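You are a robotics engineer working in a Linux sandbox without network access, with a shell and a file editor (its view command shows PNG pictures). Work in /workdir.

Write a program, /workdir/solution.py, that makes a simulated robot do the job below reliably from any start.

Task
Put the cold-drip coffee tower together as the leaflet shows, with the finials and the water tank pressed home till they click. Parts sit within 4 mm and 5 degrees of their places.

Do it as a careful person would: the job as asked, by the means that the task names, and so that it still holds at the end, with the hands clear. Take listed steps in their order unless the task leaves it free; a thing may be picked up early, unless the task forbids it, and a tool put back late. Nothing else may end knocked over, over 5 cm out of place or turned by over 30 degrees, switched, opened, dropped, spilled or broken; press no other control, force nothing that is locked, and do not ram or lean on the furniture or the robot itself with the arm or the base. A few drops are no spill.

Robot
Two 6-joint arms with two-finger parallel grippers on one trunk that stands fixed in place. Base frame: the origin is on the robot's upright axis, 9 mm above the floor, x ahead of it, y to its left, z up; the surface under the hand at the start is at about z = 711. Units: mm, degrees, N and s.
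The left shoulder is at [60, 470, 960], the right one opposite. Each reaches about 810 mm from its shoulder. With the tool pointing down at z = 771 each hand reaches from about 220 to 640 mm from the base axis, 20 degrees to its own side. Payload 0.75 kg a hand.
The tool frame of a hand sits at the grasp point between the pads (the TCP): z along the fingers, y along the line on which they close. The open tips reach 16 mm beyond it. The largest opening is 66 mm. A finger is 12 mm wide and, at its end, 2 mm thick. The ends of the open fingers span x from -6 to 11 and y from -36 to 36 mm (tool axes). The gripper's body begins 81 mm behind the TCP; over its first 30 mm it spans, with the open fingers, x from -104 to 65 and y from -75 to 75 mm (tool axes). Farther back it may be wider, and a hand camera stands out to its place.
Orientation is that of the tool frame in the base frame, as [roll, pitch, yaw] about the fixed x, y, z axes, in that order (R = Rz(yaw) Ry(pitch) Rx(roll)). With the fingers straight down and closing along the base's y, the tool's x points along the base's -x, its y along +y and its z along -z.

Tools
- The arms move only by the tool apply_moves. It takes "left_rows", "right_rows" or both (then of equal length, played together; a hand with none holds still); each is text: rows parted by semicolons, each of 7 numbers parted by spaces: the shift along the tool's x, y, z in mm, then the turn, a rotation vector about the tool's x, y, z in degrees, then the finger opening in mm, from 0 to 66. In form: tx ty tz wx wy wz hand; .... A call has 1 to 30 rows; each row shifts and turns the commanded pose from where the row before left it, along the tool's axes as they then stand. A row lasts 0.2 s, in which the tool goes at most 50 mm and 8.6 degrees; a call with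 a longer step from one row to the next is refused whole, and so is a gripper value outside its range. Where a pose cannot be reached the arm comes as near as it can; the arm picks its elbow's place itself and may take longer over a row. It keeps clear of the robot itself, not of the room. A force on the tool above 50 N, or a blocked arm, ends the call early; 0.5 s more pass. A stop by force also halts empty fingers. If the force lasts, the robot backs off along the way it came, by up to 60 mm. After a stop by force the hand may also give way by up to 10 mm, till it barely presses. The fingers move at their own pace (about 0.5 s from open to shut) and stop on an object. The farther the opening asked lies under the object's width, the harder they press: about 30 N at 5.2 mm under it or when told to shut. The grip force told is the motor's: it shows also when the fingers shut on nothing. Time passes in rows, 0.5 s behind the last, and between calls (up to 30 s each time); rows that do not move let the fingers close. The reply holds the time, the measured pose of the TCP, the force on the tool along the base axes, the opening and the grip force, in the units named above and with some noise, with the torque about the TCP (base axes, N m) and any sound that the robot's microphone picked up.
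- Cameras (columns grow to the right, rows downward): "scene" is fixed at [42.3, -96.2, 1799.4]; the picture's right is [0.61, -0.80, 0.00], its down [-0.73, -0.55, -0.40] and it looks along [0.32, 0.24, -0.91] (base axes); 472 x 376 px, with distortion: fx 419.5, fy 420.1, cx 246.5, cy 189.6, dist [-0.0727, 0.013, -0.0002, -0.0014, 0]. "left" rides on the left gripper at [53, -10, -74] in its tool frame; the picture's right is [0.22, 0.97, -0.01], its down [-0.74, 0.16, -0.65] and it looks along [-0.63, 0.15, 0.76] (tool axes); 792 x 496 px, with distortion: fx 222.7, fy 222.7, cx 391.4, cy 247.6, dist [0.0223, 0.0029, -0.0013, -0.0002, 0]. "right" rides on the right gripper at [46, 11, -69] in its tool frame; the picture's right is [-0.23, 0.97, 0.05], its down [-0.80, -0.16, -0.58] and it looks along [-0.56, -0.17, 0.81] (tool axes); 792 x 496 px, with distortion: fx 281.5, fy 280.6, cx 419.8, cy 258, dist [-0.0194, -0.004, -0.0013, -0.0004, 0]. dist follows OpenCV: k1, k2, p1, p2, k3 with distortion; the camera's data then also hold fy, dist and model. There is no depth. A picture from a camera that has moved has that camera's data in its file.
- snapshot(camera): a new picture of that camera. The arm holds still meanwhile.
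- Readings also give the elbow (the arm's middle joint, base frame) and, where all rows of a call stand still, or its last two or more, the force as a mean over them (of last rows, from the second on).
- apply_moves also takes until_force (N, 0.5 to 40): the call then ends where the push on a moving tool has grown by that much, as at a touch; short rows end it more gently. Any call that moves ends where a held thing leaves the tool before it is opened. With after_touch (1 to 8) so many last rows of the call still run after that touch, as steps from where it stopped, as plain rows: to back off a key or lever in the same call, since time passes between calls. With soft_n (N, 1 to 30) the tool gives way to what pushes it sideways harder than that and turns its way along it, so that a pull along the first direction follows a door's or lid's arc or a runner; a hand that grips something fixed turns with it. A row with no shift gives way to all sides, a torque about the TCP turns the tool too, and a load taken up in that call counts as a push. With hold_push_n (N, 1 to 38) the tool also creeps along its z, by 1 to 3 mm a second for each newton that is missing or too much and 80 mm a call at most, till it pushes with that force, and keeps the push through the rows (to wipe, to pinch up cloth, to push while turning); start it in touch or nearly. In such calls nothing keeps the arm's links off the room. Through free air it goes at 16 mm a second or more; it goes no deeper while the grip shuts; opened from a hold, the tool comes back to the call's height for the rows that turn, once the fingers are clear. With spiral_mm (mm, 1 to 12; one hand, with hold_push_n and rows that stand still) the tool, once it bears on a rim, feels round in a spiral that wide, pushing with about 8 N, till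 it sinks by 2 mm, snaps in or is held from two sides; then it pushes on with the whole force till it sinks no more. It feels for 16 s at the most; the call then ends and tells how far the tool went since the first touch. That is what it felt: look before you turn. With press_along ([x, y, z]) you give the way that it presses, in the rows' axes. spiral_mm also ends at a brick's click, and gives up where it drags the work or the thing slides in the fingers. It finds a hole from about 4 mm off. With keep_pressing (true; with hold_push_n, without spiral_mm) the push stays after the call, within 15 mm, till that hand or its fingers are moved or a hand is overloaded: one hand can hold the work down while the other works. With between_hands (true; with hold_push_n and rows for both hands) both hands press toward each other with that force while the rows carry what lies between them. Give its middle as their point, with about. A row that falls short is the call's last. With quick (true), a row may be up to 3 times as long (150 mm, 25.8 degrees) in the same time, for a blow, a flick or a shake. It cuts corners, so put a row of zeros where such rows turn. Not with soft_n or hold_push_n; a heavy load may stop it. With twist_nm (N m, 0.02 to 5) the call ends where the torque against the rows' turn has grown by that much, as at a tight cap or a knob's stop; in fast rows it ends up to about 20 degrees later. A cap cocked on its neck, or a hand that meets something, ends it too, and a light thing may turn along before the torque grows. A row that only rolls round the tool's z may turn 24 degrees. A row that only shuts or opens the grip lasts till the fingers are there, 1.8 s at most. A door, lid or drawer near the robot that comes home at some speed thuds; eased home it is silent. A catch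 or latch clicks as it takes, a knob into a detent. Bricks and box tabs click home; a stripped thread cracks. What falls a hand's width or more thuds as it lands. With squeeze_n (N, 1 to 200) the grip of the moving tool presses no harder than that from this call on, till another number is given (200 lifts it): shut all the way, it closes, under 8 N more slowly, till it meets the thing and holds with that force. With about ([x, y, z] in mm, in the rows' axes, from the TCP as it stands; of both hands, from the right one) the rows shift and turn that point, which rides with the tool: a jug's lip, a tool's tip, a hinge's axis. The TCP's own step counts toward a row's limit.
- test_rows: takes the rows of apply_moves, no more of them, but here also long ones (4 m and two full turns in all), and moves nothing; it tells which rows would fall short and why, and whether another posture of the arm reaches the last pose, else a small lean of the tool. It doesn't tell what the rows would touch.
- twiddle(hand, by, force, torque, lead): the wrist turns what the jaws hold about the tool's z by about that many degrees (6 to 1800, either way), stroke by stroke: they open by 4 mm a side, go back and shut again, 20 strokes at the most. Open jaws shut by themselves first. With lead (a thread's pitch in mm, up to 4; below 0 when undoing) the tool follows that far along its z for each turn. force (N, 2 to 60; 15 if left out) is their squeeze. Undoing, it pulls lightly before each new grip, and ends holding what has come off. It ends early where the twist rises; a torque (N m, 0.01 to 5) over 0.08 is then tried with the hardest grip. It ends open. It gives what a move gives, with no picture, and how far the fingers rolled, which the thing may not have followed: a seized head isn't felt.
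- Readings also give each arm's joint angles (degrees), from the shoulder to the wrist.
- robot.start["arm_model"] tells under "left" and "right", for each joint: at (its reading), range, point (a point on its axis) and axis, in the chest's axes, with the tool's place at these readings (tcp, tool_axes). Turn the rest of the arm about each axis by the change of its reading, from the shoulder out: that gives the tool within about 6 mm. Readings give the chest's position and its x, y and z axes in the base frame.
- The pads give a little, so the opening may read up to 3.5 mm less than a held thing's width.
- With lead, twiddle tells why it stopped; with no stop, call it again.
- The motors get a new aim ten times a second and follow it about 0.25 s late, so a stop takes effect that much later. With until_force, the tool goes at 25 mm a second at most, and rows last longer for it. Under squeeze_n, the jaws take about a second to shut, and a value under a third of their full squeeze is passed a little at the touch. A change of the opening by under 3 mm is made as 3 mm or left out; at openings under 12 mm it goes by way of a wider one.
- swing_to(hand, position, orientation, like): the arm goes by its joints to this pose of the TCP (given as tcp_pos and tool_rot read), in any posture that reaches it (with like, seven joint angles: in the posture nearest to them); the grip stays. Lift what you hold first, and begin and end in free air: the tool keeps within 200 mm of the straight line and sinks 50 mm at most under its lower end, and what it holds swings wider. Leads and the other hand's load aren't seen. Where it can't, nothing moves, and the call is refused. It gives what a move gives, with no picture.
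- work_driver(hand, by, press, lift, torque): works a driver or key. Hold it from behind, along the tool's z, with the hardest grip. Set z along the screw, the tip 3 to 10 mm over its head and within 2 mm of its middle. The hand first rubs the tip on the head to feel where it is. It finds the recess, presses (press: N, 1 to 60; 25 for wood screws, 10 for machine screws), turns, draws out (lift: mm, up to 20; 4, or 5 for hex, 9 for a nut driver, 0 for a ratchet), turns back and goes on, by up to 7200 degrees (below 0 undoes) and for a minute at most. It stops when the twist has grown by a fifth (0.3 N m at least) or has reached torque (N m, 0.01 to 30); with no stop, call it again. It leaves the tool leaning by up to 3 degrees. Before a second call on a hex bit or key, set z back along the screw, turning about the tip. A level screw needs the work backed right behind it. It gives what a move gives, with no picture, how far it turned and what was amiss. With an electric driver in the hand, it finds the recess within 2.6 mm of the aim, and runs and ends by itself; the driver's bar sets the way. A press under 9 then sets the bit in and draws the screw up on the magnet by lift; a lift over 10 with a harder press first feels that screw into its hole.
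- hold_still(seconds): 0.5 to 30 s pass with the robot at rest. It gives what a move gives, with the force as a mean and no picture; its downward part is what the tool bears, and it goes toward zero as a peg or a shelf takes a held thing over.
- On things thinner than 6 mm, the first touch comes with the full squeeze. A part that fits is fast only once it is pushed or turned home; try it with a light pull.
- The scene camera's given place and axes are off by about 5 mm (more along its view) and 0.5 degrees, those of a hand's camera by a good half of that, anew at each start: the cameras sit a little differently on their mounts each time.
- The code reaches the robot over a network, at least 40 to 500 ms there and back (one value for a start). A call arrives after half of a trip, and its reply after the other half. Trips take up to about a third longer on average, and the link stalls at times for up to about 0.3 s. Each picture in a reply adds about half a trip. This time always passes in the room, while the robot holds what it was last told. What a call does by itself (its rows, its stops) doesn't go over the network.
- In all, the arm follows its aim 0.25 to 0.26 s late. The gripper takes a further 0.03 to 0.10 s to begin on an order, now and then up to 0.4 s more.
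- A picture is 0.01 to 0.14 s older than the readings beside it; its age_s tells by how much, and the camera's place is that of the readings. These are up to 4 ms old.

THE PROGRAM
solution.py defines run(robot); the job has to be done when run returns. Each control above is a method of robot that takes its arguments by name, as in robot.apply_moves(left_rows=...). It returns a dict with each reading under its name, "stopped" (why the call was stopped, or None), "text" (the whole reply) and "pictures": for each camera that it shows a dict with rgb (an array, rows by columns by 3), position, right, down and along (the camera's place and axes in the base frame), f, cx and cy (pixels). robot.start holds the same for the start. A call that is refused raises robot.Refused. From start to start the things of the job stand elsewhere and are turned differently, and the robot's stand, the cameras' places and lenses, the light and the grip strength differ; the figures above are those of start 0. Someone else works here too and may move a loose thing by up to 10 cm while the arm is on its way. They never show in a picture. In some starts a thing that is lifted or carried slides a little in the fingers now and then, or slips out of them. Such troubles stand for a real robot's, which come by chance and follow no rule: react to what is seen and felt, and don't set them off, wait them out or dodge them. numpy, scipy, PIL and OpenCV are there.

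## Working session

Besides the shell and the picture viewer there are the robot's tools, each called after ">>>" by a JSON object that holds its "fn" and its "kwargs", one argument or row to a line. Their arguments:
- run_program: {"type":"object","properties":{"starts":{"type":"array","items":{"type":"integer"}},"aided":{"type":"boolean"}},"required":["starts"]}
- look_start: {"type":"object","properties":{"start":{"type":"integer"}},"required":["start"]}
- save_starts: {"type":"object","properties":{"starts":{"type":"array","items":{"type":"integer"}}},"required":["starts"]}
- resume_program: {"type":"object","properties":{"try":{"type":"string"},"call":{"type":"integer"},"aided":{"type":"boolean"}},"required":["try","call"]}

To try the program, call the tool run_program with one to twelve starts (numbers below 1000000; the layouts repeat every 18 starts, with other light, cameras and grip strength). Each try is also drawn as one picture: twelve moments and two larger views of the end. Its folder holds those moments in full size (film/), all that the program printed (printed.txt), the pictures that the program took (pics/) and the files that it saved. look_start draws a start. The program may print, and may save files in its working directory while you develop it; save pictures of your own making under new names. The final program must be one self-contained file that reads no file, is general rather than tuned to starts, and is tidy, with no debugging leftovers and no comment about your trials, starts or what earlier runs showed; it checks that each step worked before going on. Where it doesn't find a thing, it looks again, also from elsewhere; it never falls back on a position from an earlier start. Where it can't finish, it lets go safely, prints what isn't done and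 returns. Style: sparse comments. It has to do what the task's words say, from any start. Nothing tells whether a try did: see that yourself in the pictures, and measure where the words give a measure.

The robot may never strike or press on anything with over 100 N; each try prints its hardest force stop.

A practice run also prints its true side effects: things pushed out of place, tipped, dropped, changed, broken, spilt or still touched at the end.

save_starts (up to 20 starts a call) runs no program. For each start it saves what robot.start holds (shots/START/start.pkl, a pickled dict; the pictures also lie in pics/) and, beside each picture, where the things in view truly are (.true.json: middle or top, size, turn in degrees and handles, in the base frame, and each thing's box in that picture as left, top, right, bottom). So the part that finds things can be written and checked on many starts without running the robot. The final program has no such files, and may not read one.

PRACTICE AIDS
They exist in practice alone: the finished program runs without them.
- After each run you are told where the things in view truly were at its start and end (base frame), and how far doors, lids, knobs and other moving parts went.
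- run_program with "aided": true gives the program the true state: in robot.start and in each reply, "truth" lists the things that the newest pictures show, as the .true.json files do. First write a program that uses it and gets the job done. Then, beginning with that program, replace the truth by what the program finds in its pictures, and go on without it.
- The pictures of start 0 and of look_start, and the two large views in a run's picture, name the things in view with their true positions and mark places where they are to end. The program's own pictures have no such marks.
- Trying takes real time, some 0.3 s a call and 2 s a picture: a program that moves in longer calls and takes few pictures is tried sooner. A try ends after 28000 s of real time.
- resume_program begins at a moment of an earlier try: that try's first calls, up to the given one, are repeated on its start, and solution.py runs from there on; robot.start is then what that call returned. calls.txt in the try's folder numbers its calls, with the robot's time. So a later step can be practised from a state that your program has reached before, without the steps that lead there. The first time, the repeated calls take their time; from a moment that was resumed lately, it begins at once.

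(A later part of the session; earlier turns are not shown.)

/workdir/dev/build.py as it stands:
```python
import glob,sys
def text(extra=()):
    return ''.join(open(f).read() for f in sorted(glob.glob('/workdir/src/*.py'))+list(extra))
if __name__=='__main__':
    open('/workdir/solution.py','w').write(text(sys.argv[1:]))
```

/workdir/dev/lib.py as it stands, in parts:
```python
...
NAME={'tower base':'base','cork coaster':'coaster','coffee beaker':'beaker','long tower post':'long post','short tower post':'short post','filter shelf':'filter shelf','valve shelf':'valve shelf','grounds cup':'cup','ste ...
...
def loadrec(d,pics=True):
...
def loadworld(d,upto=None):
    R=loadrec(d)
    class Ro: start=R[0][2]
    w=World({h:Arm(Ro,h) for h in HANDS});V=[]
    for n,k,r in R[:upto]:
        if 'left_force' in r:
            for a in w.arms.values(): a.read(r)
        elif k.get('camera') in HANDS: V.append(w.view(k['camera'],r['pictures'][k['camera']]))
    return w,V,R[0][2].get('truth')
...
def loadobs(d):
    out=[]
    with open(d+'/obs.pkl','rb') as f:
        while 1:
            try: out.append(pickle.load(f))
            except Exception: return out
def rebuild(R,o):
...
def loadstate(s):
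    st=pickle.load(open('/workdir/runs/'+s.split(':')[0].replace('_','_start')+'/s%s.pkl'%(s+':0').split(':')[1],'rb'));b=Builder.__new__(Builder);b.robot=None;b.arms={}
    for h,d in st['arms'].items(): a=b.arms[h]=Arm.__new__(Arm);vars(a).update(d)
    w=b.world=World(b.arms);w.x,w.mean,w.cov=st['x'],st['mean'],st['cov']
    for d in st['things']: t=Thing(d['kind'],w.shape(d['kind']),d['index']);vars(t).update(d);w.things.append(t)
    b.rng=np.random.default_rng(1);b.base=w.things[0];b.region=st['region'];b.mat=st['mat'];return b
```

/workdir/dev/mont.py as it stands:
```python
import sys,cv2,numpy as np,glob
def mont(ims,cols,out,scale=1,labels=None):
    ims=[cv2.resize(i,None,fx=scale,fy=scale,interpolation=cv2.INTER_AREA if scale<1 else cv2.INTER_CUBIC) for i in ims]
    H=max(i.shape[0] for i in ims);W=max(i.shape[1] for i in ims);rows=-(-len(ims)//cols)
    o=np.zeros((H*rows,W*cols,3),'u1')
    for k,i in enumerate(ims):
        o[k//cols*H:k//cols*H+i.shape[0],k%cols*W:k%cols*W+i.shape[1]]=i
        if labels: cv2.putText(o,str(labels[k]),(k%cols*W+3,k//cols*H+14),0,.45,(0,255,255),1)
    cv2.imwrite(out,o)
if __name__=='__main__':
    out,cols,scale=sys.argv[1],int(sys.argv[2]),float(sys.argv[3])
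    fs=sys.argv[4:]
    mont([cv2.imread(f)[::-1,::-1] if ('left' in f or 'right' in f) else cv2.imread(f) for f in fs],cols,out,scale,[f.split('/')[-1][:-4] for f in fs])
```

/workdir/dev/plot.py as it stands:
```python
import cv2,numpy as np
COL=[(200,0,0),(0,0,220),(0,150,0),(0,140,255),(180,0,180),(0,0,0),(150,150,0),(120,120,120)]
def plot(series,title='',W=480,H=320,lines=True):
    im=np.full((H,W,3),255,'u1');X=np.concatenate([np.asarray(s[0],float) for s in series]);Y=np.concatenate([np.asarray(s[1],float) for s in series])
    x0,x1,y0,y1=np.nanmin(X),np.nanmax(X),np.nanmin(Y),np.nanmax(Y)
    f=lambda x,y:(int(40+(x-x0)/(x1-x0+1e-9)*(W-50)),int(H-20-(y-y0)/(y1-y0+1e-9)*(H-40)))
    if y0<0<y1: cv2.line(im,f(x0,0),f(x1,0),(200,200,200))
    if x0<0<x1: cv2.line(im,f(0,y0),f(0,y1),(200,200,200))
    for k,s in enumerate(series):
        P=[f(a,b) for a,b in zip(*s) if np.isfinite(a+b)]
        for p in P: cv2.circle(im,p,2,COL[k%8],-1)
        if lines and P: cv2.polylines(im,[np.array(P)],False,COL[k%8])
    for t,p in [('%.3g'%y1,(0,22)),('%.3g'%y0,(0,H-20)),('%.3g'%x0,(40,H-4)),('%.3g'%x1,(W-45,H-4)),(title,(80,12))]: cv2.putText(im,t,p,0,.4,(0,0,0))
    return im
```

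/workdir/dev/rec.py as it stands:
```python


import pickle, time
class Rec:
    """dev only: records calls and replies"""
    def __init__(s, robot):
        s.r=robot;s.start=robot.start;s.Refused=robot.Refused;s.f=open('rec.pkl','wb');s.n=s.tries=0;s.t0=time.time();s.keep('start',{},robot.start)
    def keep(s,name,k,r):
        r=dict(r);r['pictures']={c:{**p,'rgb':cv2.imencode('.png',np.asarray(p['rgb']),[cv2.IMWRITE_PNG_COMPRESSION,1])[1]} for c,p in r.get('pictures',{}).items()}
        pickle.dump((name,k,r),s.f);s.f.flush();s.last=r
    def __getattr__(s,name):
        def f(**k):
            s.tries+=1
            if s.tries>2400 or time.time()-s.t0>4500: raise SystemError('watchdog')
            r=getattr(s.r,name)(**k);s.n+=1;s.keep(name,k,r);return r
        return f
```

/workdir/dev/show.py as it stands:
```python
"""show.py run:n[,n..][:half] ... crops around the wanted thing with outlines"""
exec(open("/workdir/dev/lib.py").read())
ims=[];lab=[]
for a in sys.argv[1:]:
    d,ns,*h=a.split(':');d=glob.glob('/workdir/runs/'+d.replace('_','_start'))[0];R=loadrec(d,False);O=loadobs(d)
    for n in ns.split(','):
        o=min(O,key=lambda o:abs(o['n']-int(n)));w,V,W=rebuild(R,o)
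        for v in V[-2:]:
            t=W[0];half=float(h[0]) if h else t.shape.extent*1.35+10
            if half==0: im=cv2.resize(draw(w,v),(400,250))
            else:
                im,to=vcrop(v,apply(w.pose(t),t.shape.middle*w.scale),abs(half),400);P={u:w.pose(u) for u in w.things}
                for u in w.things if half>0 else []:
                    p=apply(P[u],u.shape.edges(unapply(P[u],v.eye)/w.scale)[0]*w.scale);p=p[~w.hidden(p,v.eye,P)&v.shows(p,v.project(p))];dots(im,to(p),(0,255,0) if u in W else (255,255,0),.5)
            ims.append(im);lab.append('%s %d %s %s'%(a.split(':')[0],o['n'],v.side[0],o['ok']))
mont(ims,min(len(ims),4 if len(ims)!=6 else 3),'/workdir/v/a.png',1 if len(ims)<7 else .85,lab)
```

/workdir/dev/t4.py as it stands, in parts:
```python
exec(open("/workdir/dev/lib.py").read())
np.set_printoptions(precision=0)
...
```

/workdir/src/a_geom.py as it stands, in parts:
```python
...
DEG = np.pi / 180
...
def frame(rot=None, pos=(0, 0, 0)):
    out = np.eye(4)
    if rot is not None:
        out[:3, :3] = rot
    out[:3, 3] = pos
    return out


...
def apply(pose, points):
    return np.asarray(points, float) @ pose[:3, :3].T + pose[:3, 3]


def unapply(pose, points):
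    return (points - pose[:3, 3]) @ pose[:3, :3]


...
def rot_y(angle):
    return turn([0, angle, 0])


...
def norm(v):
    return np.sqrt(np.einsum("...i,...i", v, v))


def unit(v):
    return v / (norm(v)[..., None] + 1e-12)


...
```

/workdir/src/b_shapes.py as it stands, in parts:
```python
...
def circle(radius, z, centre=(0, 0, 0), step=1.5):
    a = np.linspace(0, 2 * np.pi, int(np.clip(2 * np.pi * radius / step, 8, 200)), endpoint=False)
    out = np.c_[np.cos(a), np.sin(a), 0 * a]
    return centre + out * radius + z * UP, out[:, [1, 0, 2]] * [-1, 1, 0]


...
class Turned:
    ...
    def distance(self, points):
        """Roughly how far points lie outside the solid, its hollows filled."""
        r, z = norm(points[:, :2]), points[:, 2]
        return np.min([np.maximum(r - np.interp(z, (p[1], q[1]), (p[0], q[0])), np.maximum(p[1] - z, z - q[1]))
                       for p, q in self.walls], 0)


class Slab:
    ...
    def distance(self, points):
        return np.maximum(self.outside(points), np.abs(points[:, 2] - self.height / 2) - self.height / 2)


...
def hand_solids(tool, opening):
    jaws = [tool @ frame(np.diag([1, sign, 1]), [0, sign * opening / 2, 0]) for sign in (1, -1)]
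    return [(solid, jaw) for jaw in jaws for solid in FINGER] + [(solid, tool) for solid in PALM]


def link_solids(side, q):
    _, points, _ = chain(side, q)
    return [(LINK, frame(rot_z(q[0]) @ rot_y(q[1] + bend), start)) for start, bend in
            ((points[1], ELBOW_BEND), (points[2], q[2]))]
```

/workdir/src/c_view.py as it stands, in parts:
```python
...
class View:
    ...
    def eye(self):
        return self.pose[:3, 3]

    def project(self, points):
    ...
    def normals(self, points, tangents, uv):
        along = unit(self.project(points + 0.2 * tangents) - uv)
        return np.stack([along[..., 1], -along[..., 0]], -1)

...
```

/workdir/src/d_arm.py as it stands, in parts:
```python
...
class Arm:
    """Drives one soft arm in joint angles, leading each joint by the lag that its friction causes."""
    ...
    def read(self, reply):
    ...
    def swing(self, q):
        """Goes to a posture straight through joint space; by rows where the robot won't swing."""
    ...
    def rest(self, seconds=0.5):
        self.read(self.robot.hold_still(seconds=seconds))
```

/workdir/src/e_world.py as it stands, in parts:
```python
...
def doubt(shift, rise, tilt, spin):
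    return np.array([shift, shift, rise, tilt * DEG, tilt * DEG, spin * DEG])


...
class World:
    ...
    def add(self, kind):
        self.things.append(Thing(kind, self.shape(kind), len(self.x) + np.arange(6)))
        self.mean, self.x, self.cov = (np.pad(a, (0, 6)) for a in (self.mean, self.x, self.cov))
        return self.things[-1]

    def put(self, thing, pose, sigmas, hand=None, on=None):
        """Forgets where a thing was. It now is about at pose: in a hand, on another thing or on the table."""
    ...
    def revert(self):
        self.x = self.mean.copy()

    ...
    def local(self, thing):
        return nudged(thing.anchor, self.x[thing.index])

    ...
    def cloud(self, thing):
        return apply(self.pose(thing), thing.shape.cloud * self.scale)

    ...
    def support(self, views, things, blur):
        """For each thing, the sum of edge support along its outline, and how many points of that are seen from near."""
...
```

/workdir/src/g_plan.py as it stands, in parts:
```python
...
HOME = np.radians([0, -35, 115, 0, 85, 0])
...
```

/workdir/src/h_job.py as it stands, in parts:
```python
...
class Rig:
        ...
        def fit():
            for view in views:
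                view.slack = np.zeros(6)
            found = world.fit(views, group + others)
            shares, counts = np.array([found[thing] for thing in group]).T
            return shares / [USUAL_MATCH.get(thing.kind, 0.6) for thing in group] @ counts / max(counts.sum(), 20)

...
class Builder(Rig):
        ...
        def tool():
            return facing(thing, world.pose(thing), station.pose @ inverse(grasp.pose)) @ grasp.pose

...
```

View /workdir/v/a.png

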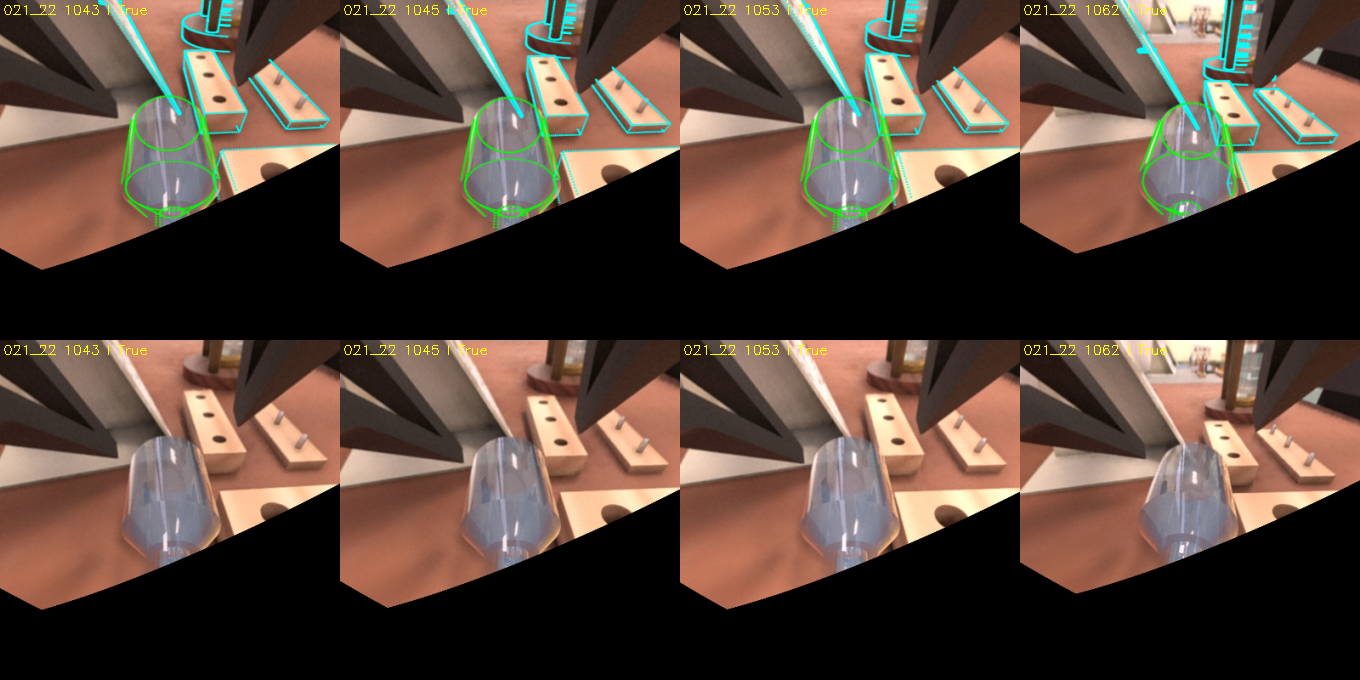

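```bash
cd /workdir/dev; export OMP_NUM_THREADS=1 OPENBLAS_NUM_THREADS=1; cat > near.py <<'E'
"""near.py 021_22:1048,1056 left : nearest things per hand solid"""
exec(open("/workdir/dev/lib.py").read())
d,ns=sys.argv[1].split(':');side=sys.argv[2];d=glob.glob('/workdir/runs/'+d.replace('_','_start'))[0];R=loadrec(d,False);O=loadobs(d)
for n in map(int,ns.split(',')):
    o=max((o for o in O if o['n']<=n),key=lambda o:o['n']);w,V,W=rebuild(R,o)
    r=next(R[j][2] for j in range(n,-1,-1) if 'left_force' in R[j][2])
    for a in w.arms.values(): a.read(r)
    a=w.arms[side];out=[]
    names=['f0+','f1+','f2+','f0-','f1-','f2-','rail','cam','motor','wrist','upper','fore']
    for nm,(s,p) in zip(names,hand_solids(w.tool(side),a.width)+link_solids(side,a.q)):
        for t in w.things:
            if t.hand!=side: out.append((s.distance(unapply(p,w.cloud(t))).min(),nm,t.kind))
        out.append((apply(p,s.cloud)[:,2].min()-w.table,nm,'table'))
    print(n,a.force,a.width,(a.q/DEG).round(),['%.1f %s %s'%e for e in sorted(out)[:6]])
E
python3 near.py 021_22:1048,1056,1065 left; grep -A12 -i "side eff" /workdir/runs/021_start22/printed.txt | head; python3 - <<'E'
exec(open("/workdir/dev/lib.py").read())
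R=loadrec('/workdir/runs/021_start22',False)
for t in R[0][2]['truth']: print(t['name'],t.get('centre'),t.get('size'),t.get('yaw'))
seen=set()
for n,k,r in R:
    for t in r.get('truth') or []:
        if t['name'] not in seen and t['name'] not in NAME: seen.add(t['name']);print(t)
E
```

```text
1048 [ 0.6 -0.4  5.2] 65.9 [  6.  61.  51. -24.  88. 107.] ['3.7 f0- tank', '4.3 f0+ tank', '5.3 f0- stand', '9.7 motor leaflet', '12.1 f0+ table', '16.5 f1- tank']
1056 [-7.6 -3.   5.8] 65.9 [  6.  60.  54. -24.  87. 107.] ['2.7 f0+ tank', '4.7 f0- stand', '5.1 f0- tank', '13.0 f0+ table', '13.5 motor leaflet', '15.7 f1+ tank']
1065 [ 9.6  6.5 13.8] 65.9 [ 10.  64.  50. -32.  93. 111.] ['3.2 f0+ tank', '4.0 f0- stand', '4.7 f0- tank', '14.9 f1+ tank', '17.3 f0+ table', '17.4 f1- tank']
tower base [401.0, 112.0, 741.0] [167.0, 167.0, 25.0] 79.0
cork coaster [210.0, -237.0, 734.0] [61.0, 61.0, 12.0] -117.0
coffee beaker [229.0, 483.0, 765.0] [57.0, 57.0, 73.0] -19.0
long tower post [505.0, 374.0, 814.0] [20.0, 20.0, 156.0] -95.0
short tower post [406.0, 277.0, 794.0] [20.0, 20.0, 112.0] -95.0
long tower post [500.0, 321.0, 814.0] [20.0, 20.0, 156.0] -95.0
short tower post [411.0, 345.0, 794.0] [20.0, 20.0, 112.0] -112.0
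long tower post [495.0, 268.0, 814.0] [20.0, 20.0, 156.0] -95.0
short tower post [419.0, 395.0, 794.0] [20.0, 20.0, 112.0] -101.0
filter shelf [257.0, -53.0, 733.0] [140.0, 125.0, 10.0] -18.0
valve shelf [399.0, -98.0, 733.0] [140.0, 125.0, 10.0] 37.0
grounds cup [331.0, 364.0, 762.0] [55.0, 55.0, 67.0] 139.0
steel sieve [261.0, 175.0, 750.0] [46.0, 46.0, 44.0] -15.0
drip spreader [381.0, -267.0, 737.0] [61.0, 61.0, 17.0] -115.0
drip valve [456.0, 588.0, 753.0] [35.0, 35.0, 49.0] 56.0
tank lid [638.0, -222.0, 742.0] [61.0, 61.0, 28.0] -147.0
```

```bash
cd /workdir/runs; for d in 01[2-9]_* 02*; do [ -f $d/log.txt ] && awk -v d=$d '/ grip /{g=$1} /in hand/{if(h==""||hg!=g){h=$1;hg=g}} /LOST.*\] (left|right)/{printf "%s grip %s sight %s | %s", d,g,h,$0; w=1} /found/{if(w){ $1=""; print " ->" $0; w=0}}' $d/log.txt; done | cut -c1-220
```

```text
016_start8 grip 575/681 sight 577/683 | 579/685   LOST short post [327.9 243.7 891. ] left heard: thud  -> found short post [325.4 244.1 715.1] 0.9999948590447189
017_start1 grip 785/935 sight 787/937 | 788/940   LOST valve [435.8 242.9 907.3] left heard: thud heard: snap -> found valve [338.5 290.3 735.4] 0.0
017_start8 grip 209/259 sight 171/216 | 210/262   LOST long post [464.6 196.3 852.1] left  021_start18 grip 365/602 sight 325/537 | 366/605   LOST cup [279.6 445.1 802.6] left   -> found cup [278.1 443.4 711.8] 1.0
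021_start18 grip 631/1034 sight 593/973 | 632/1036   LOST valve shelf [251.8  -6.9 751.4] left   -> found valve shelf [246.7 -13.3 711.7] 1.0
021_start21 grip 559/784 sight 561/786 | 563/790   LOST short post [ 342.7  127.5 1021.6] left heard: thud  -> found short post [392.4 90. 721.1] 0.0
021_start22 grip 690/833 sight 692/835 | 695/841   LOST valve shelf [ 383.1  113.3 1049. ] left heard: thud  -> found valve shelf [ 323.8 -154.7 728. ] 1.0
021_start23 grip 431/548 sight 389/498 | 432/551   LOST sieve [269.3 165.5 774.1] left   -> found sieve [271.8 170.8 717. ] 1.0
021_start23 grip 707/883 sight 709/885 | 711/891   LOST finial [320.1  -5.9 763.3] right   -> found finial [295.9 22.5 726.7] 0.0
021_start28 grip 509/692 sight 511/695 | 512/697   LOST short post [396.2 280.1 944.9] left   -> found short post [440.4 305.4 733.5] 0.0
```

```bash
cd /workdir/dev; export OMP_NUM_THREADS=1 OPENBLAS_NUM_THREADS=1; python3 show.py 021_21:591:150 021_28:537:150; grep -v -e inch -e glide -e press /workdir/runs/021_start18/log.txt | awk -F/ '$1>=830 && $1<=1030' | grep -v -e "obs.*tower" -e "in hand" | cut -c1-140 | head -50
```

```text
832/1359 FINIAL left lean 10  cost 2.7
838/1359     searched 0.06 0.09
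838/1359   LOST finial [321.   -4.  722.4] None  
845/1375    near
845/1375   found finial [255.6 -40.2 711.6] 1.0
845/1375 FINIAL left lean 20 up cost 4.5
849/1375    near
851/1396    near
856/1404   grip 17.7 of 19.2 [-0.5 -2.  -0.1  0.2  0.  -0.1]
875/1434   at 0 [ 0.4 -0.1  0.6  0.2  0.1  0.3]
882/1441   end [ 0.4  0.5 -0.1 -1.  -0.1  0. ]
882/1441 saved 16
882/1441 VALVE left lean 20  cost 1.1
887/1441    near long rack 0.08/24
889/1456    near
896/1467   grip 35.3 of 35.8 [-0.8  0.2 -0.4  0.3  0.  -0. ]
905/1469     searched 0.84 0.84
908/1485     searched 0.80 0.80
919/1502   at 0 [ 0.4 -0.3  0.3  0.5 -0.3  0. ]
921/1502   seen at [ 0.4 -0.6  0.4  0.4 -0.3 -0. ]
926/1509   end [ 0.5 -0.4  0.1  0.1 -0.1 -0. ]
926/1509 saved 17
926/1509 TANK left lean 80  cost 3.0
931/1509    near
933/1524     searched 0.16 0.29
933/1524   LOST tank [365.5 481.8 743.3] None  
937/1528    near
946/1528    near
999/1528    near
999/1528   found tank [397.2 528.5 742. ] 0.0
999/1528 TANK left lean 80  cost 3.1
1003/1528    near
1005/1659     searched 0.72 0.94
1005/1659    near
1017/1677   grip 60.8 of 60.8 [-1.4 -1.6  0.3  0.  -0.8 -0.8]
1019/1679     searched 0.82 1.01
1019/1679   refused it found no way there; nothing moved [ -8.5  16.2 134.5  32.5  35.6 112.2] [-20.9 -35.  115.   73.7 -45.8 -59.9]
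1019/1679   refused it found no way there; nothing moved [ -8.5  16.2 134.5  32.5  35.6 112.2] [-15.9 -14.5 122.8  57.2 -13.3   8.9]
1020/1683   refused it found no way there; nothing moved [-11.3   4.1 130.   42.2  16.1  70.9] [-15.9 -14.5 122.8  57.2 -13.3   8.9]
1020/1683   refused it found no way there; nothing moved [-11.3   4.1 130.   42.2  16.1  70.9] [-20.9 -35.  115.   73.7 -45.8 -59.9]
1020/1683   refused it found no way there; nothing moved [-11.3   4.1 130.   42.2  16.1  70.9] [-17.1 -19.4 121.   61.1 -21.   -7.6]
1020/1683   refused it found no way there; nothing moved [-11.3   4.1 130.   42.2  16.1  70.9] [-20.9 -35.  115.   73.7 -45.8 -59.9]
1020/1683   swing STOP False [  -9.6  -39.1  -15.    31.5  -62.  -130.9]
1021/1687   refused it found no way there; nothing moved [-11.4 -34.7 115.2  40.7  16.2  72.5] [-20.9  -3.6 123.4  73.7 -45.8 -59.9]
1021/1687   refused it found no way there; nothing moved [-11.4 -34.7 115.2  40.7  16.2  72.5] [-17.1 -16.1 120.1  60.5 -21.   -7. ]
```

View /workdir/v/a.png

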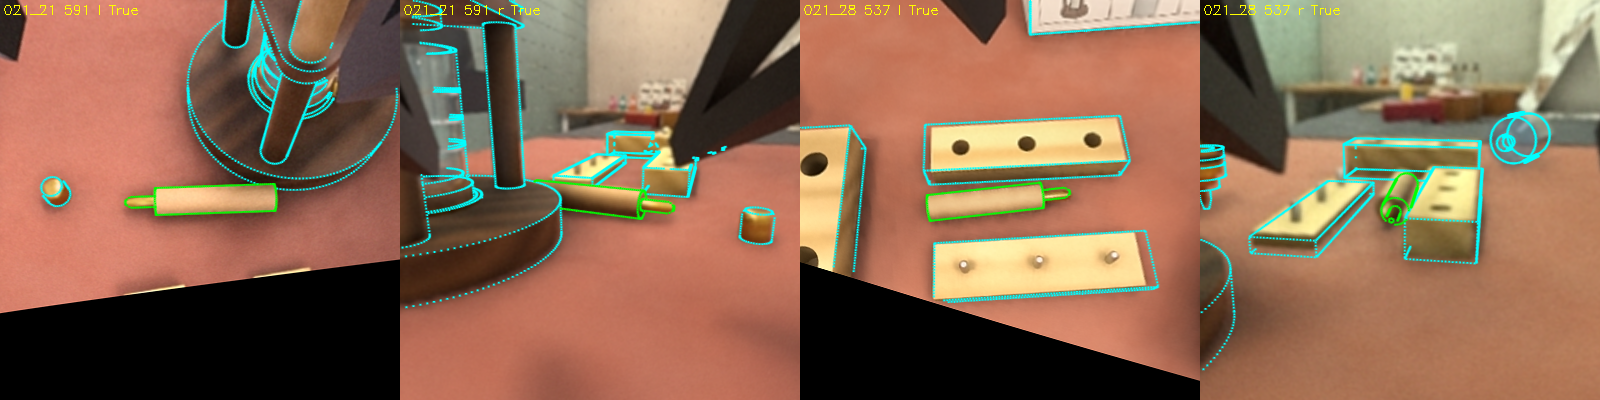

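```bash
cd /workdir/dev; export OMP_NUM_THREADS=1 OPENBLAS_NUM_THREADS=1; grep -v -e inch -e press -e " near" -e searched /workdir/runs/021_start23/log.txt | awk -F/ '($1>=707 && $1<=745) || ($1>=800 && $1<=870)' | cut -c1-130; python3 show.py 021_23:721,726,734,736:-22 021_23:709:-22 021_23:822,828:-22
```

```text
707/883   grip 17.9 of 19.3 [ 1.3 -0.1 -0.2  0.3  0.3 -0.1]
708/885     glide [-0.2  0.2 -4.  -0.1  0.3  0.1] [ 6.   3.5 -3.7] 
709/885   obs finial 1.28 tower 1.00 
709/885   in hand [ 1.1 -0.4 -0.4  0.6  0.9 -0.4]
709/885   RELAY [320.  -5. 717.] 1.0
711/891   WIDTH 0.0
711/891   LOST finial [320.1  -5.9 763.3] right  
713/894     glide [ 1.2  1.8  5.1  0.7 -0.4  0. ] [ 0.3  1.8 -1.8] 
721/894   found finial [295.9  22.5 726.7] 0.0
721/894   obs finial 0.92 tower 1.00 
721/894 FINIAL right lean 80  cost 14.7
726/894   obs finial 0.90 tower 1.00 
727/915     glide [ 0.8 -0.5 -0.1  0.   0.   0. ] [0.4 0.4 1. ] 
728/915   obs finial 0.99 tower 1.00 
735/923   grip 18.7 of 19.3 [ 0.1  1.  -0.1 -0.4 -1.7  3.8]
736/925     glide [ 0.7 -0.5 -2.7 -0.4 -0.1  0.2] [ 2.6  4.9 -3.1] 
737/925   obs finial 0.81 tower 1.00 
737/925   in hand [ 0.3  0.8 -0.7 -0.5 -1.8  4. ]
743/925   obs finial 0.61 tower 1.06 
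743/925   in hand [ 0.4  1.  -0.7 -0.6 -0.1  5.1]
744/936     glide [ 0.5  0.2  1.7 -0.1 -0.1 -0.1] [1.1 1.1 1.5] 
804/991   at 7 [ 0.2  0.6 14.3 -1.1 -0.2 -0.5]
805/993     glide [ 1.3  0.2 -5.2 -0.2  0.2 -0.2] [-3.6 -3.4 -0.3] 
805/993   RELAY [ 320.  -119.7  726.7] 6.123233995736766e-17
807/997   swing STOP stopped (right hand): the arm was blocked; the commanded pose is now the measured one [  0.1 -14.    0.   -1.
808/999   swing STOP stopped (right hand): the force on the tool passed its limit at 50 N (the readings are from after the stop); 
812/999   obs finial 0.42 tower 1.00 BAD
812/999   obs finial 0.65 tower 1.00 
812/999   in hand [ 1.6  0.3 -1.4 -0.4 -1.8  5.3]
813/1006     glide [-0.3 -0.9  0.  -0.   0.  -0. ] [-2.2 -4.2  1.4] 
814/1006   obs finial 0.63 tower 1.00 
814/1006   in hand [ 0.5  0.  -0.9 -0.9 -5.3  6.7]
815/1008     glide [ 0.6  1.   0.2  0.5 -0.1 -0.1] [-2.4 -4.8  0.6] 
818/1011   at 0 [ 0.3  0.8  0.6  0.  -0.1  0.3]
820/1015     glide [-1.1 -0.9 -1.6 -0.   0.2 -0.1] [ 1.1  3.  -2.2] 
821/1016 FINIAL left lean 50 up cost 8.3
826/1016   obs finial 0.58 tower 1.00 
827/1027     glide [-0.7 -0.3  0.3 -0.1 -0.1  0.3] [-3.4  3.9  2.9] 
828/1027   obs finial 0.93 tower 1.00 
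834/1034   grip 0.0 of 19.3 [-1.5 -1.  -0.7  0.6 -1.8  0.6]
834/1034   WIDTH 0.0
834/1034   LOST finial [322.3 -98.9 730.7] None  
836/1041     glide [ 0.8  0.6 -1.3  0.2 -0.2  0.2] [ 1.2 -0.9 -2.4] 
843/1041   found finial [ 330.5 -151.3  726.7] 0.0
843/1041   obs finial 0.69 tower 1.00 
843/1041 FINIAL left lean 50 up cost 10.9
847/1041   obs finial 0.93 tower 1.00 
848/1057     glide [-0.2 -1.8  1.8 -0.4 -0.1 -0.2] [-2.9  4.8  1.8] 
849/1057   obs finial 1.00 tower 1.00 
855/1064   grip 18.5 of 19.3 [-0.5 -0.8  0.6  0.4  0.7  0.5]
856/1066     glide [-2.1  1.9 -4.8  0.7  0.3 -0.4] [ 2.1 -3.4 -3.6] 
857/1066   obs finial 0.70 tower 1.00 
857/1066   in hand [-0.1 -0.3  0.2  0.3 -2.5  0.4]
863/1066   obs finial 0.55 tower 0.56 
863/1066   in hand [ 1.1 -0.6 -1.  -0.1  0.2 -0.2]
864/1079     glide [-0.9 -0.5  2.8 -0.7  0.2  0.5] [0.9 0.1 7.3] 
866/1079   obs tower 0.41 BAD
866/1079   LOST base [409.4 161.1 729.8] None  
867/1082     glide [-0.2  0.8 -4.2  0.6  0.1 -0.4] [ 0.8 -0.3 -2.4] 
```

View /workdir/v/a.png

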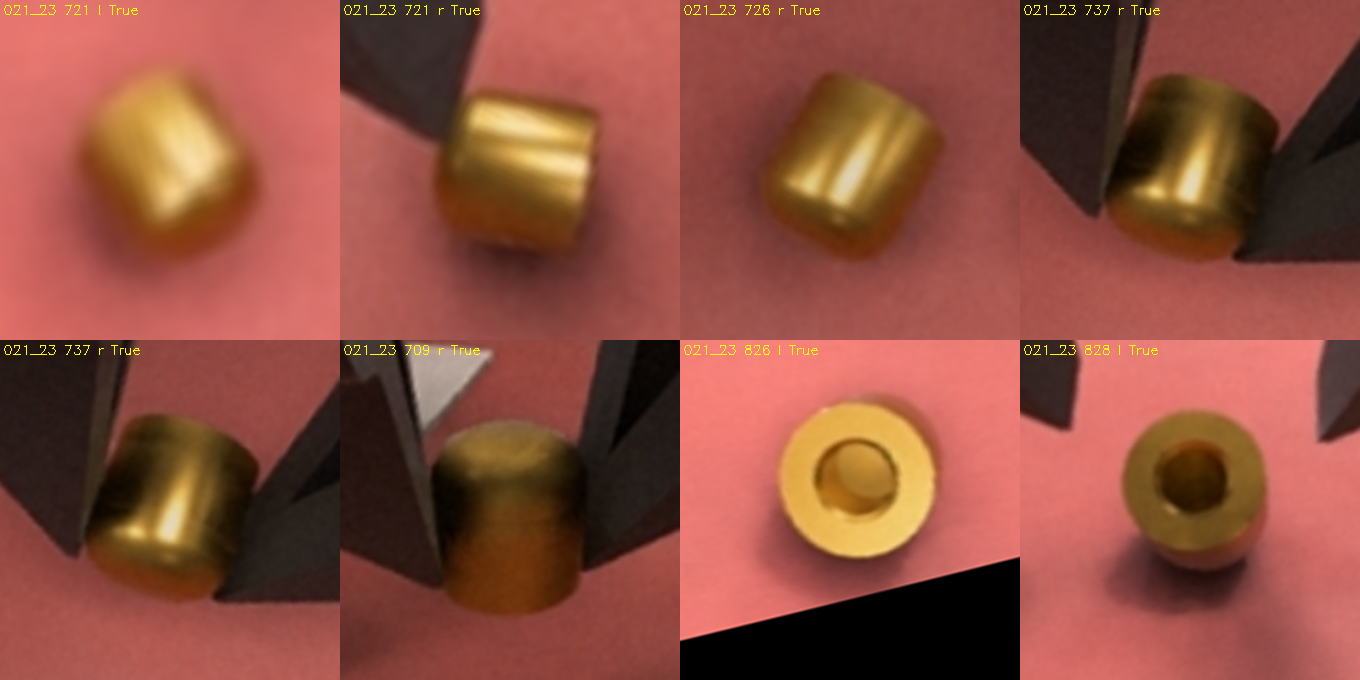

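```bash
cd /workdir/dev; export OMP_NUM_THREADS=1 OPENBLAS_NUM_THREADS=1; cat > t5.py <<'E'
exec(open("/workdir/dev/lib.py").read())
def bore(w,t,v):
    pose=w.pose(t,v.postures);c=pose[:3,2]@unit(v.eye-pose[:3,3]);z=18*(c>0)
    p,tg=circle(4.5,z);p=apply(pose,p*w.scale);tg=tg@pose[:3,:3].T;uv=v.project(p);n=v.normals(p,tg,uv)
    px=v.focal[0]/norm(v.eye-pose[:3,3])
    return c,px,max(v.support(uv+px*np.array(d),n,1).mean() for d in itertools.product(np.arange(-2,2.1,.5),repeat=2))
for run,lo,hi in (('021_start23',700,960),('021_start24',0,2000)):
    d='/workdir/runs/'+run;R=loadrec(d,False);O=loadobs(d);last=0
    for o in O:
        if not(lo<=o['n']<=hi) or o['things'][o['wanted'][0]][0]!='finial' or not o['ok'] or (o['tower'] and o['n']-last<25): continue
        if o['tower']: last=o['n']
        w,V,(t,)=rebuild(R,o);res=[];loc=w.local(t);w.cov=np.eye(len(w.x))*1e-7
        for flip in (0,1):
            w.revert();w.put(t,loc@(frame(rot_y(np.pi),[0,0,18*w.scale]) if flip else np.eye(4)),doubt(1.5,1.5,3,3),hand=t.hand)
            for v in V: v.slack=np.zeros(6)
            s,c=w.fit(V,[t])[t];res.append('%.2f/%d'%(s/.42,c))
            if not flip: b=[bore(w,t,v) for v in V]
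        print(run[-2:],o['n'],t.hand or '-',*res,' '.join('[c%.1f px%.1f b%.2f]'%x for x in b))
E
python3 t5.py
```

```text
23 701 - 1.57/49 0.64/61 [c0.7 px1.8 b0.32]
23 709 right 1.26/37 0.77/51 [c0.6 px2.1 b0.37]
23 721 - 0.79/43 0.88/42 [c-0.3 px0.6 b0.27] [c0.0 px1.1 b0.43]
23 726 - 0.96/48 1.59/39 [c-0.1 px1.7 b0.44]
23 728 - 1.09/52 1.62/42 [c-0.2 px1.9 b0.38]
23 737 right 0.90/48 1.28/32 [c-0.2 px2.3 b0.35]
23 743 right 0.70/69 1.10/56 [c0.4 px1.2 b0.55] [c-0.3 px2.3 b0.32]
23 769 right 0.68/70 1.19/58 [c0.5 px1.1 b0.53] [c-0.3 px2.3 b0.33]
23 799 right 0.69/69 1.06/57 [c0.5 px1.1 b0.50] [c-0.3 px2.3 b0.33]
23 812 right 0.39/52 0.45/37 [c-0.2 px2.3 b0.17]
23 814 right 0.55/49 0.73/33 [c-0.2 px2.3 b0.30]
23 826 - 0.76/49 0.81/60 [c0.6 px1.3 b0.10]
23 828 - 0.97/53 0.36/62 [c0.9 px1.8 b0.15]
23 843 - 0.81/51 0.54/53 [c0.7 px0.9 b0.34] [c-0.1 px0.6 b0.40]
23 847 - 0.92/52 0.59/58 [c0.8 px1.6 b0.22]
23 849 - 1.01/53 0.46/59 [c0.9 px1.8 b0.23]
23 857 left 0.64/37 0.53/47 [c0.9 px1.9 b0.19]
23 863 left 0.61/54 0.47/65 [c1.0 px1.9 b0.17] [c0.1 px1.2 b0.68]
23 895 left 0.63/62 0.31/78 [c1.0 px1.9 b0.15] [c0.3 px1.2 b0.27]
23 921 left 0.64/62 0.38/74 [c1.0 px1.9 b0.12] [c0.5 px1.2 b0.20]
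23 953 left 0.61/59 0.44/80 [c1.0 px1.9 b0.12] [c0.5 px1.2 b0.20]
24 650 - 1.44/42 0.61/47 [c1.0 px1.6 b0.29]
24 652 - 1.49/46 0.56/55 [c1.0 px1.8 b0.30]
24 660 right 1.15/39 0.69/43 [c0.9 px2.2 b0.28]
24 664 right 1.18/39 0.29/43 [c0.9 px2.2 b0.25]
24 666 right 1.08/39 0.29/43 [c0.9 px2.2 b0.23]
24 679 - 1.49/42 0.66/47 [c0.9 px1.5 b0.40]
24 681 - 1.52/47 0.97/51 [c0.9 px1.8 b0.30]
24 691 left 1.31/35 0.62/37 [c0.8 px2.1 b0.31]
24 697 left 0.95/52 0.54/49 [c0.9 px2.1 b0.21] [c0.2 px1.0 b0.22]
24 723 - 1.19/67 0.71/78 [c0.9 px1.5 b0.26] [c0.3 px1.0 b0.33]
24 728 - 1.28/53 0.66/65 [c0.7 px1.8 b0.46]
24 730 - 1.30/53 0.63/65 [c0.7 px2.0 b0.50]
24 738 right 1.20/37 0.79/47 [c0.5 px2.2 b0.37]
24 764 - 1.06/80 0.56/95 [c0.6 px0.9 b0.30] [c0.8 px1.8 b0.35]
24 769 - 1.23/51 0.73/62 [c0.7 px1.8 b0.36]
24 771 - 1.21/53 0.65/66 [c0.6 px2.0 b0.38]
24 779 right 1.31/32 0.76/45 [c0.5 px2.3 b0.37]
24 805 - 0.99/72 0.50/98 [c0.5 px0.9 b0.37] [c0.8 px1.8 b0.27]
```

```bash
cd /workdir/dev; export OMP_NUM_THREADS=1 OPENBLAS_NUM_THREADS=1; python3 near.py 021_23:804,805,806,807,808,809 right; sed -n '806,811p' /workdir/runs/021_start23/calls.txt | cut -c1-260; grep "swing STOP" /workdir/runs/021_start23/log.txt | sed 's/.*\[/[/'; python3 near.py 021_23:806,807 left
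```

```text
804 [-2.5 -1.3  0.5] 18.5 [ 45.  57.  40.  83.  45. -95.] ['8.3 f0+ short post', '9.8 f0- short post', '14.4 f0+ valve shelf', '18.3 f0- valve shelf', '21.4 f1+ valve shelf', '30.3 f1- valve shelf']
805 [-3.6 -3.4 -0.3] 18.5 [ 45.  58.  32.  74.  47. -80.] ['34.2 f0+ short post', '34.3 f0- short post', '43.4 f0+ valve shelf', '43.7 f2+ valve shelf', '45.3 f0- valve shelf', '45.3 f1+ valve shelf']
806 [-4.2 -3.   0.1] 18.5 [ 45.  58.  32.  74.  47. -80.] ['34.2 f0+ short post', '34.3 f0- short post', '43.4 f0+ valve shelf', '43.7 f2+ valve shelf', '45.3 f0- valve shelf', '45.3 f1+ valve shelf']
807 [-2.3 -3.4 -0.3] 18.5 [ 45.  54.  40.  68.  50. -71.] ['5.9 f0- short post', '9.6 f0- valve shelf', '11.1 f0+ valve shelf', '17.0 f0+ short post', '36.0 f1+ valve shelf', '41.4 f1- valve shelf']
808 [-4.1 -4.4  0.1] 18.7 [ 44.  50.  44.  62.  55. -57.] ['11.6 f0- valve shelf', '14.1 f0+ valve shelf', '27.5 f0- short post', '32.1 f0+ short post', '46.6 f0- spreader', '46.6 f0+ spreader']
809 [3.4 5.2 0.2] 18.5 [ 57.  22.  70.  -6.  94. -37.] ['116.3 motor short post', '125.4 motor valve shelf', '143.4 f1- short post', '143.4 f1+ short post', '144.2 f1+ valve shelf', '144.2 f1- valve shelf']
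806 995.6 s swing_to
807 997.5 s swing_to
808 999.3 s swing_to
809 1001.7 s swing_to
810 1003.2 s swing_to
811 1004.4 s hold_still
[ 17.6  -4.  -28.9  36.5  37.3 -14.6]
[  0.1 -14.    0.   -1.9   0.9   2.2]
[  0.5 -23.4   3.7  -6.2   3.8   7.4]
806 [ 2.6 -0.1  2.4] 66.0 [ -1. -35. 115.   1.  85.  -1.] ['188.5 f1- short post', '190.4 f2- short post', '191.0 f1- valve shelf', '198.3 f2- valve shelf', '204.3 upper table', '210.0 cam valve shelf']
807 [-1.2 -0.3 -0.3] 66.0 [ -0. -35. 115.   0.  85.  -0.] ['188.8 f1- short post', '190.8 f2- short post', '191.4 f1- valve shelf', '198.7 f2- valve shelf', '204.3 upper table', '210.4 cam valve shelf']
```

```bash
cd /workdir/dev; export OMP_NUM_THREADS=1 OPENBLAS_NUM_THREADS=1; python3 - <<'E'
exec(open("/workdir/dev/lib.py").read())
R=loadrec('/workdir/runs/021_start23',False)
for i,(n,k,r) in enumerate(R):
    if 790<i<866 and r.get('truth'):
        print(i,[(t['name'][:7],t['centre'],t.get('tilt')) for t in r['truth'] if t['name'] in('valve shelf','tower base')]) if i in(791,792,798,799,812,826,862,863) else 0
for i in (805,807,808): print(R[i][1] if i>805 else '',[R[i][2][k] for k in('time_s','right_tcp_pos','right_tool_rot')],[l for l in R[i][2]['text'].splitlines() if 'heard' in l or 'stop' in l])
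E
cat > e4.py <<'E'

def run(robot):
    np.set_printoptions(precision=1,suppress=True,linewidth=200)
    a=Arm(robot,'right');a.swing(HOME)
    for wait in (0,3):
        a.swing(np.radians([0,40,40,66,51,-69]));a.swing(np.radians([0,58,32,74,47,-80]))
        for _ in range(wait): a.rest(30);print(a.q/DEG,a.force)
        a.swing(np.radians([0,40,40,66,51,-69]));print(a.q/DEG,a.stopped)
E
cd ..; python3 dev/build.py dev/rec.py dev/e4.py; cd dev; python3 show.py 021_23:826,828,849,857:22
```

```text
791 [('tower b', [409.0, 161.0, 731.0], 0), ('valve s', [426.0, 158.0, 966.0], 0)]
792 [('tower b', [409.0, 161.0, 731.0], 0), ('valve s', [426.0, 158.0, 966.0], 0)]
798 [('tower b', [409.0, 161.0, 731.0], 0), ('valve s', [426.0, 158.0, 966.0], 0)]
799 [('tower b', [409.0, 161.0, 731.0], 0), ('valve s', [426.0, 158.0, 966.0], 0)]
812 [('tower b', [409.0, 161.0, 731.0], 0), ('valve s', [426.0, 154.0, 973.0], 12)]
826 [('tower b', [409.0, 161.0, 731.0], 0), ('valve s', [426.0, 154.0, 973.0], 12)]
862 [('tower b', [409.0, 161.0, 731.0], 0), ('valve s', [426.0, 154.0, 973.0], 12)]
863 [('tower b', [409.0, 161.0, 731.0], 0), ('valve s', [426.0, 154.0, 973.0], 12)]
 [993.5, [473.2, 138.0, 1025.7], [-172.8, 77.9, -81.6]] []
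{'hand': 'right', 'position': [430.2521719360125, 94.83814090021835, 1190.5101461000952], 'orientation': [-159.67124360550315, 79.44785549609341, -68.83041965073305], 'like': [44.696066747518984, 37.46391621636133, 0.0, 40.37877768767704, 66.14421308439552, 50.583876921140195, -68.86987816761985]} [997.5, [460.8, 123.2, 992.5], [158.5, 68.7, -109.6]] ['stops so far: 1', 'stopped (right hand): the arm was blocked; the commanded pose is now the measured one']
{'hand': 'right', 'position': [381.2664997647013, 43.90016834994927, 1240.8175422337551], 'orientation': [161.85145220681775, 71.13655147614034, -106.57955304079924], 'like': [44.50922241572277, 24.009028442162766, 0.0, 48.02398503679855, 55.36654887593535, 59.28644221567926, -49.25693934516859]} [999.3, [444.8, 102.8, 996.5], [144.5, 57.8, -122.6]] ['stops so far: 2, the hardest at 50 N', 'stopped (right hand): the force on the tool passed its limit at 50 N (the readings are from after the stop); the commanded pose is now the measured one']
```

>>> {"fn": "run_program", "kwargs": {
  "starts": [23],
  "aided": true
}}

```text
start 23: the program ran to its end; ended at 102 s after 10 calls; force stops 2, the hardest at 68 N; side effects: none; picture: runs/023_start23/film.png
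truly, at the start (base frame, mm): tower base middle [409.0, 161.0, 731.0], turned -103.0 degrees; cork coaster middle [225.0, -208.0, 724.0], turned -156.0 degrees; coffee beaker middle [624.0, 577.0, 757.0], turned -126.0 degrees; long tower post middle [561.0, 432.0, 809.0], turned -101.0 degrees; short tower post middle [452.0, 338.0, 788.0], turned -101.0 degrees; long tower post middle [550.0, 377.0, 809.0], turned -101.0 degrees; short tower post middle [473.0, 403.0, 788.0], turned -110.0 degrees; long tower post middle [540.0, 321.0, 809.0], turned -101.0 degrees; short tower post middle [483.0, 439.0, 788.0], turned -101.0 degrees; filter shelf middle [446.0, -38.0, 723.0], turned 104.0 degrees; valve shelf middle [254.0, -26.0, 723.0], turned -128.0 degrees; grounds cup middle [355.0, 314.0, 753.0], turned 61.0 degrees; steel sieve middle [269.0, 164.0, 741.0], turned -135.0 degrees; drip spreader middle [351.0, -161.0, 727.0], turned -83.0 degrees; drip valve middle [291.0, 416.0, 744.0], turned 121.0 degrees; tank lid middle [575.0, -184.0, 733.0], turned -42.0 degrees
truly, at the end (base frame, mm): tower base middle [409.0, 161.0, 731.0], turned -103.0 degrees; cork coaster middle [225.0, -208.0, 724.0], turned -156.0 degrees; coffee beaker middle [624.0, 577.0, 757.0], turned -126.0 degrees; long tower post middle [561.0, 432.0, 809.0], turned -101.0 degrees; short tower post middle [452.0, 338.0, 788.0], turned -101.0 degrees; long tower post middle [550.0, 377.0, 809.0], turned -101.0 degrees; short tower post middle [473.0, 403.0, 788.0], turned -110.0 degrees; long tower post middle [540.0, 321.0, 809.0], turned -101.0 degrees; short tower post middle [483.0, 439.0, 788.0], turned -101.0 degrees; filter shelf middle [446.0, -38.0, 723.0], turned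 104.0 degrees; valve shelf middle [254.0, -26.0, 723.0], turned -128.0 degrees; grounds cup middle [355.0, 314.0, 753.0], turned 61.0 degrees; steel sieve middle [269.0, 164.0, 741.0], turned -135.0 degrees; drip spreader middle [351.0, -161.0, 727.0], turned -83.0 degrees; drip valve middle [291.0, 416.0, 744.0], turned 121.0 degrees; tank lid middle [575.0, -184.0, 733.0], turned -42.0 degrees
[ -0.1  40.   40.   66.4  50.6 -69.8] False
[ -0.7  49.1  34.2  71.8  50.5 -76.9] [-6.8 -3.1  1.8]
[ -0.7  49.2  34.1  71.8  50.6 -76.8] [-6.7 -3.   1.9]
[ -0.7  49.2  34.1  71.8  50.6 -76.8] [-6.8 -2.9  1.9]
[ -0.1  40.   39.9  66.1  50.7 -69.5] False
```

View /workdir/v/a.png

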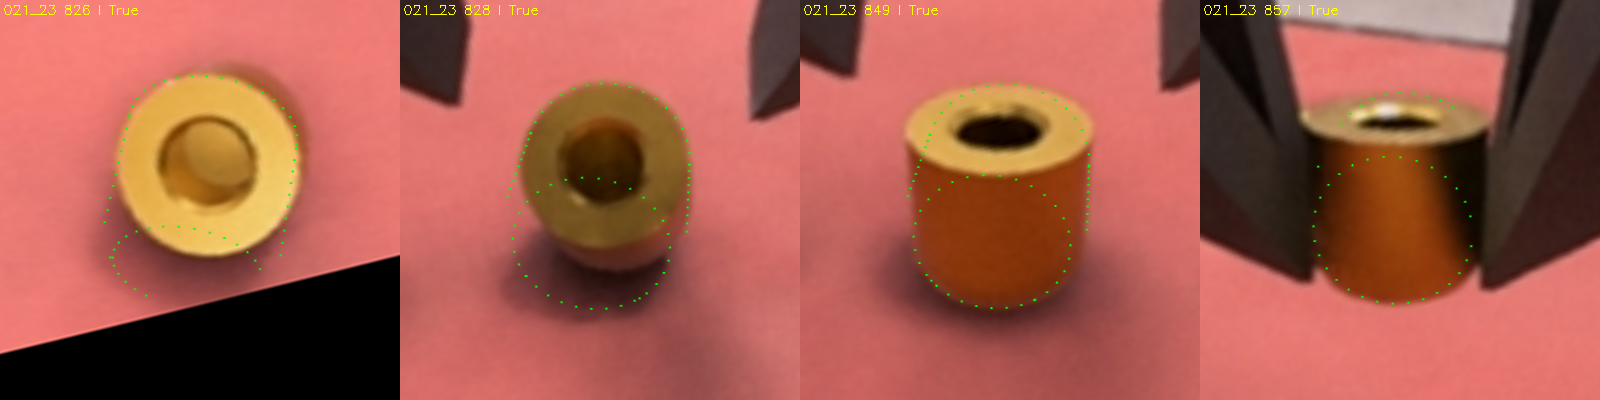

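```bash
cd /workdir; cat runs/023_start23/calls.txt; ls runs/023_start23/film; python3 - <<'E'
exec(open("/workdir/dev/lib.py").read())
R=loadrec('/workdir/runs/023_start23',False)
for i,(n,k,r) in enumerate(R): print(i,n,r['time_s'],r['right_tcp_pos'],r['right_joint angles'],r['right_force'],str(r.get('stopped'))[22:70])
fs=sorted(glob.glob('/workdir/runs/023_start23/film/*'));mont([cv2.imread(fs[i]) for i in (2,5)],2,'/workdir/v/a.png',1,['',''])
E
```

```text
1 2.2 s swing_to
2 4.6 s swing_to
3 6.0 s swing_to
4 7.0 s swing_to
5 7.9 s swing_to
6 9.2 s swing_to
7 39.8 s hold_still
8 70.5 s hold_still
9 101.1 s hold_still
10 102.1 s swing_to
00_0s.png
01_0s.png
02_6s.png
03_6s.png
04_40s.png
05_40s.png
06_70s.png
07_70s.png
08_101s.png
09_101s.png
10_102s.png
11_102s.pngTraceback (most recent call last):
  File "<stdin>", line 2, in <module>
  File "<string>", line 23, in loadrec
FileNotFoundError: [Errno 2] No such file or directory: '/workdir/runs/023_start23/rec.pkl'
```

View /workdir/v/a.png

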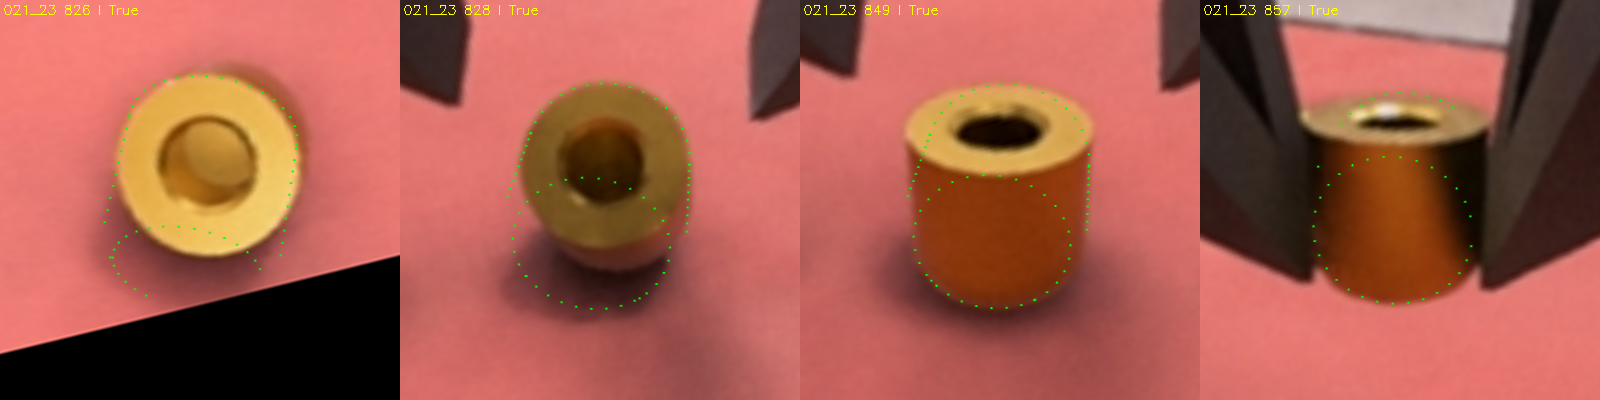

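```bash
cd /workdir; python3 - <<'E'
exec(open("/workdir/dev/lib.py").read())
fs=sorted(glob.glob('/workdir/runs/023_start23/film/*'));ims=[cv2.imread(fs[i]) for i in (5,)]+[cv2.imread(sorted(glob.glob('/workdir/runs/023_start23/pics/*scene*png'))[0])];print([i.shape for i in ims]);mont([cv2.resize(i,(560,430)) for i in ims],2,'/workdir/v/a.png',1,['',''])
E
```

```text
[(400, 640, 3), (376, 472, 3)]
```

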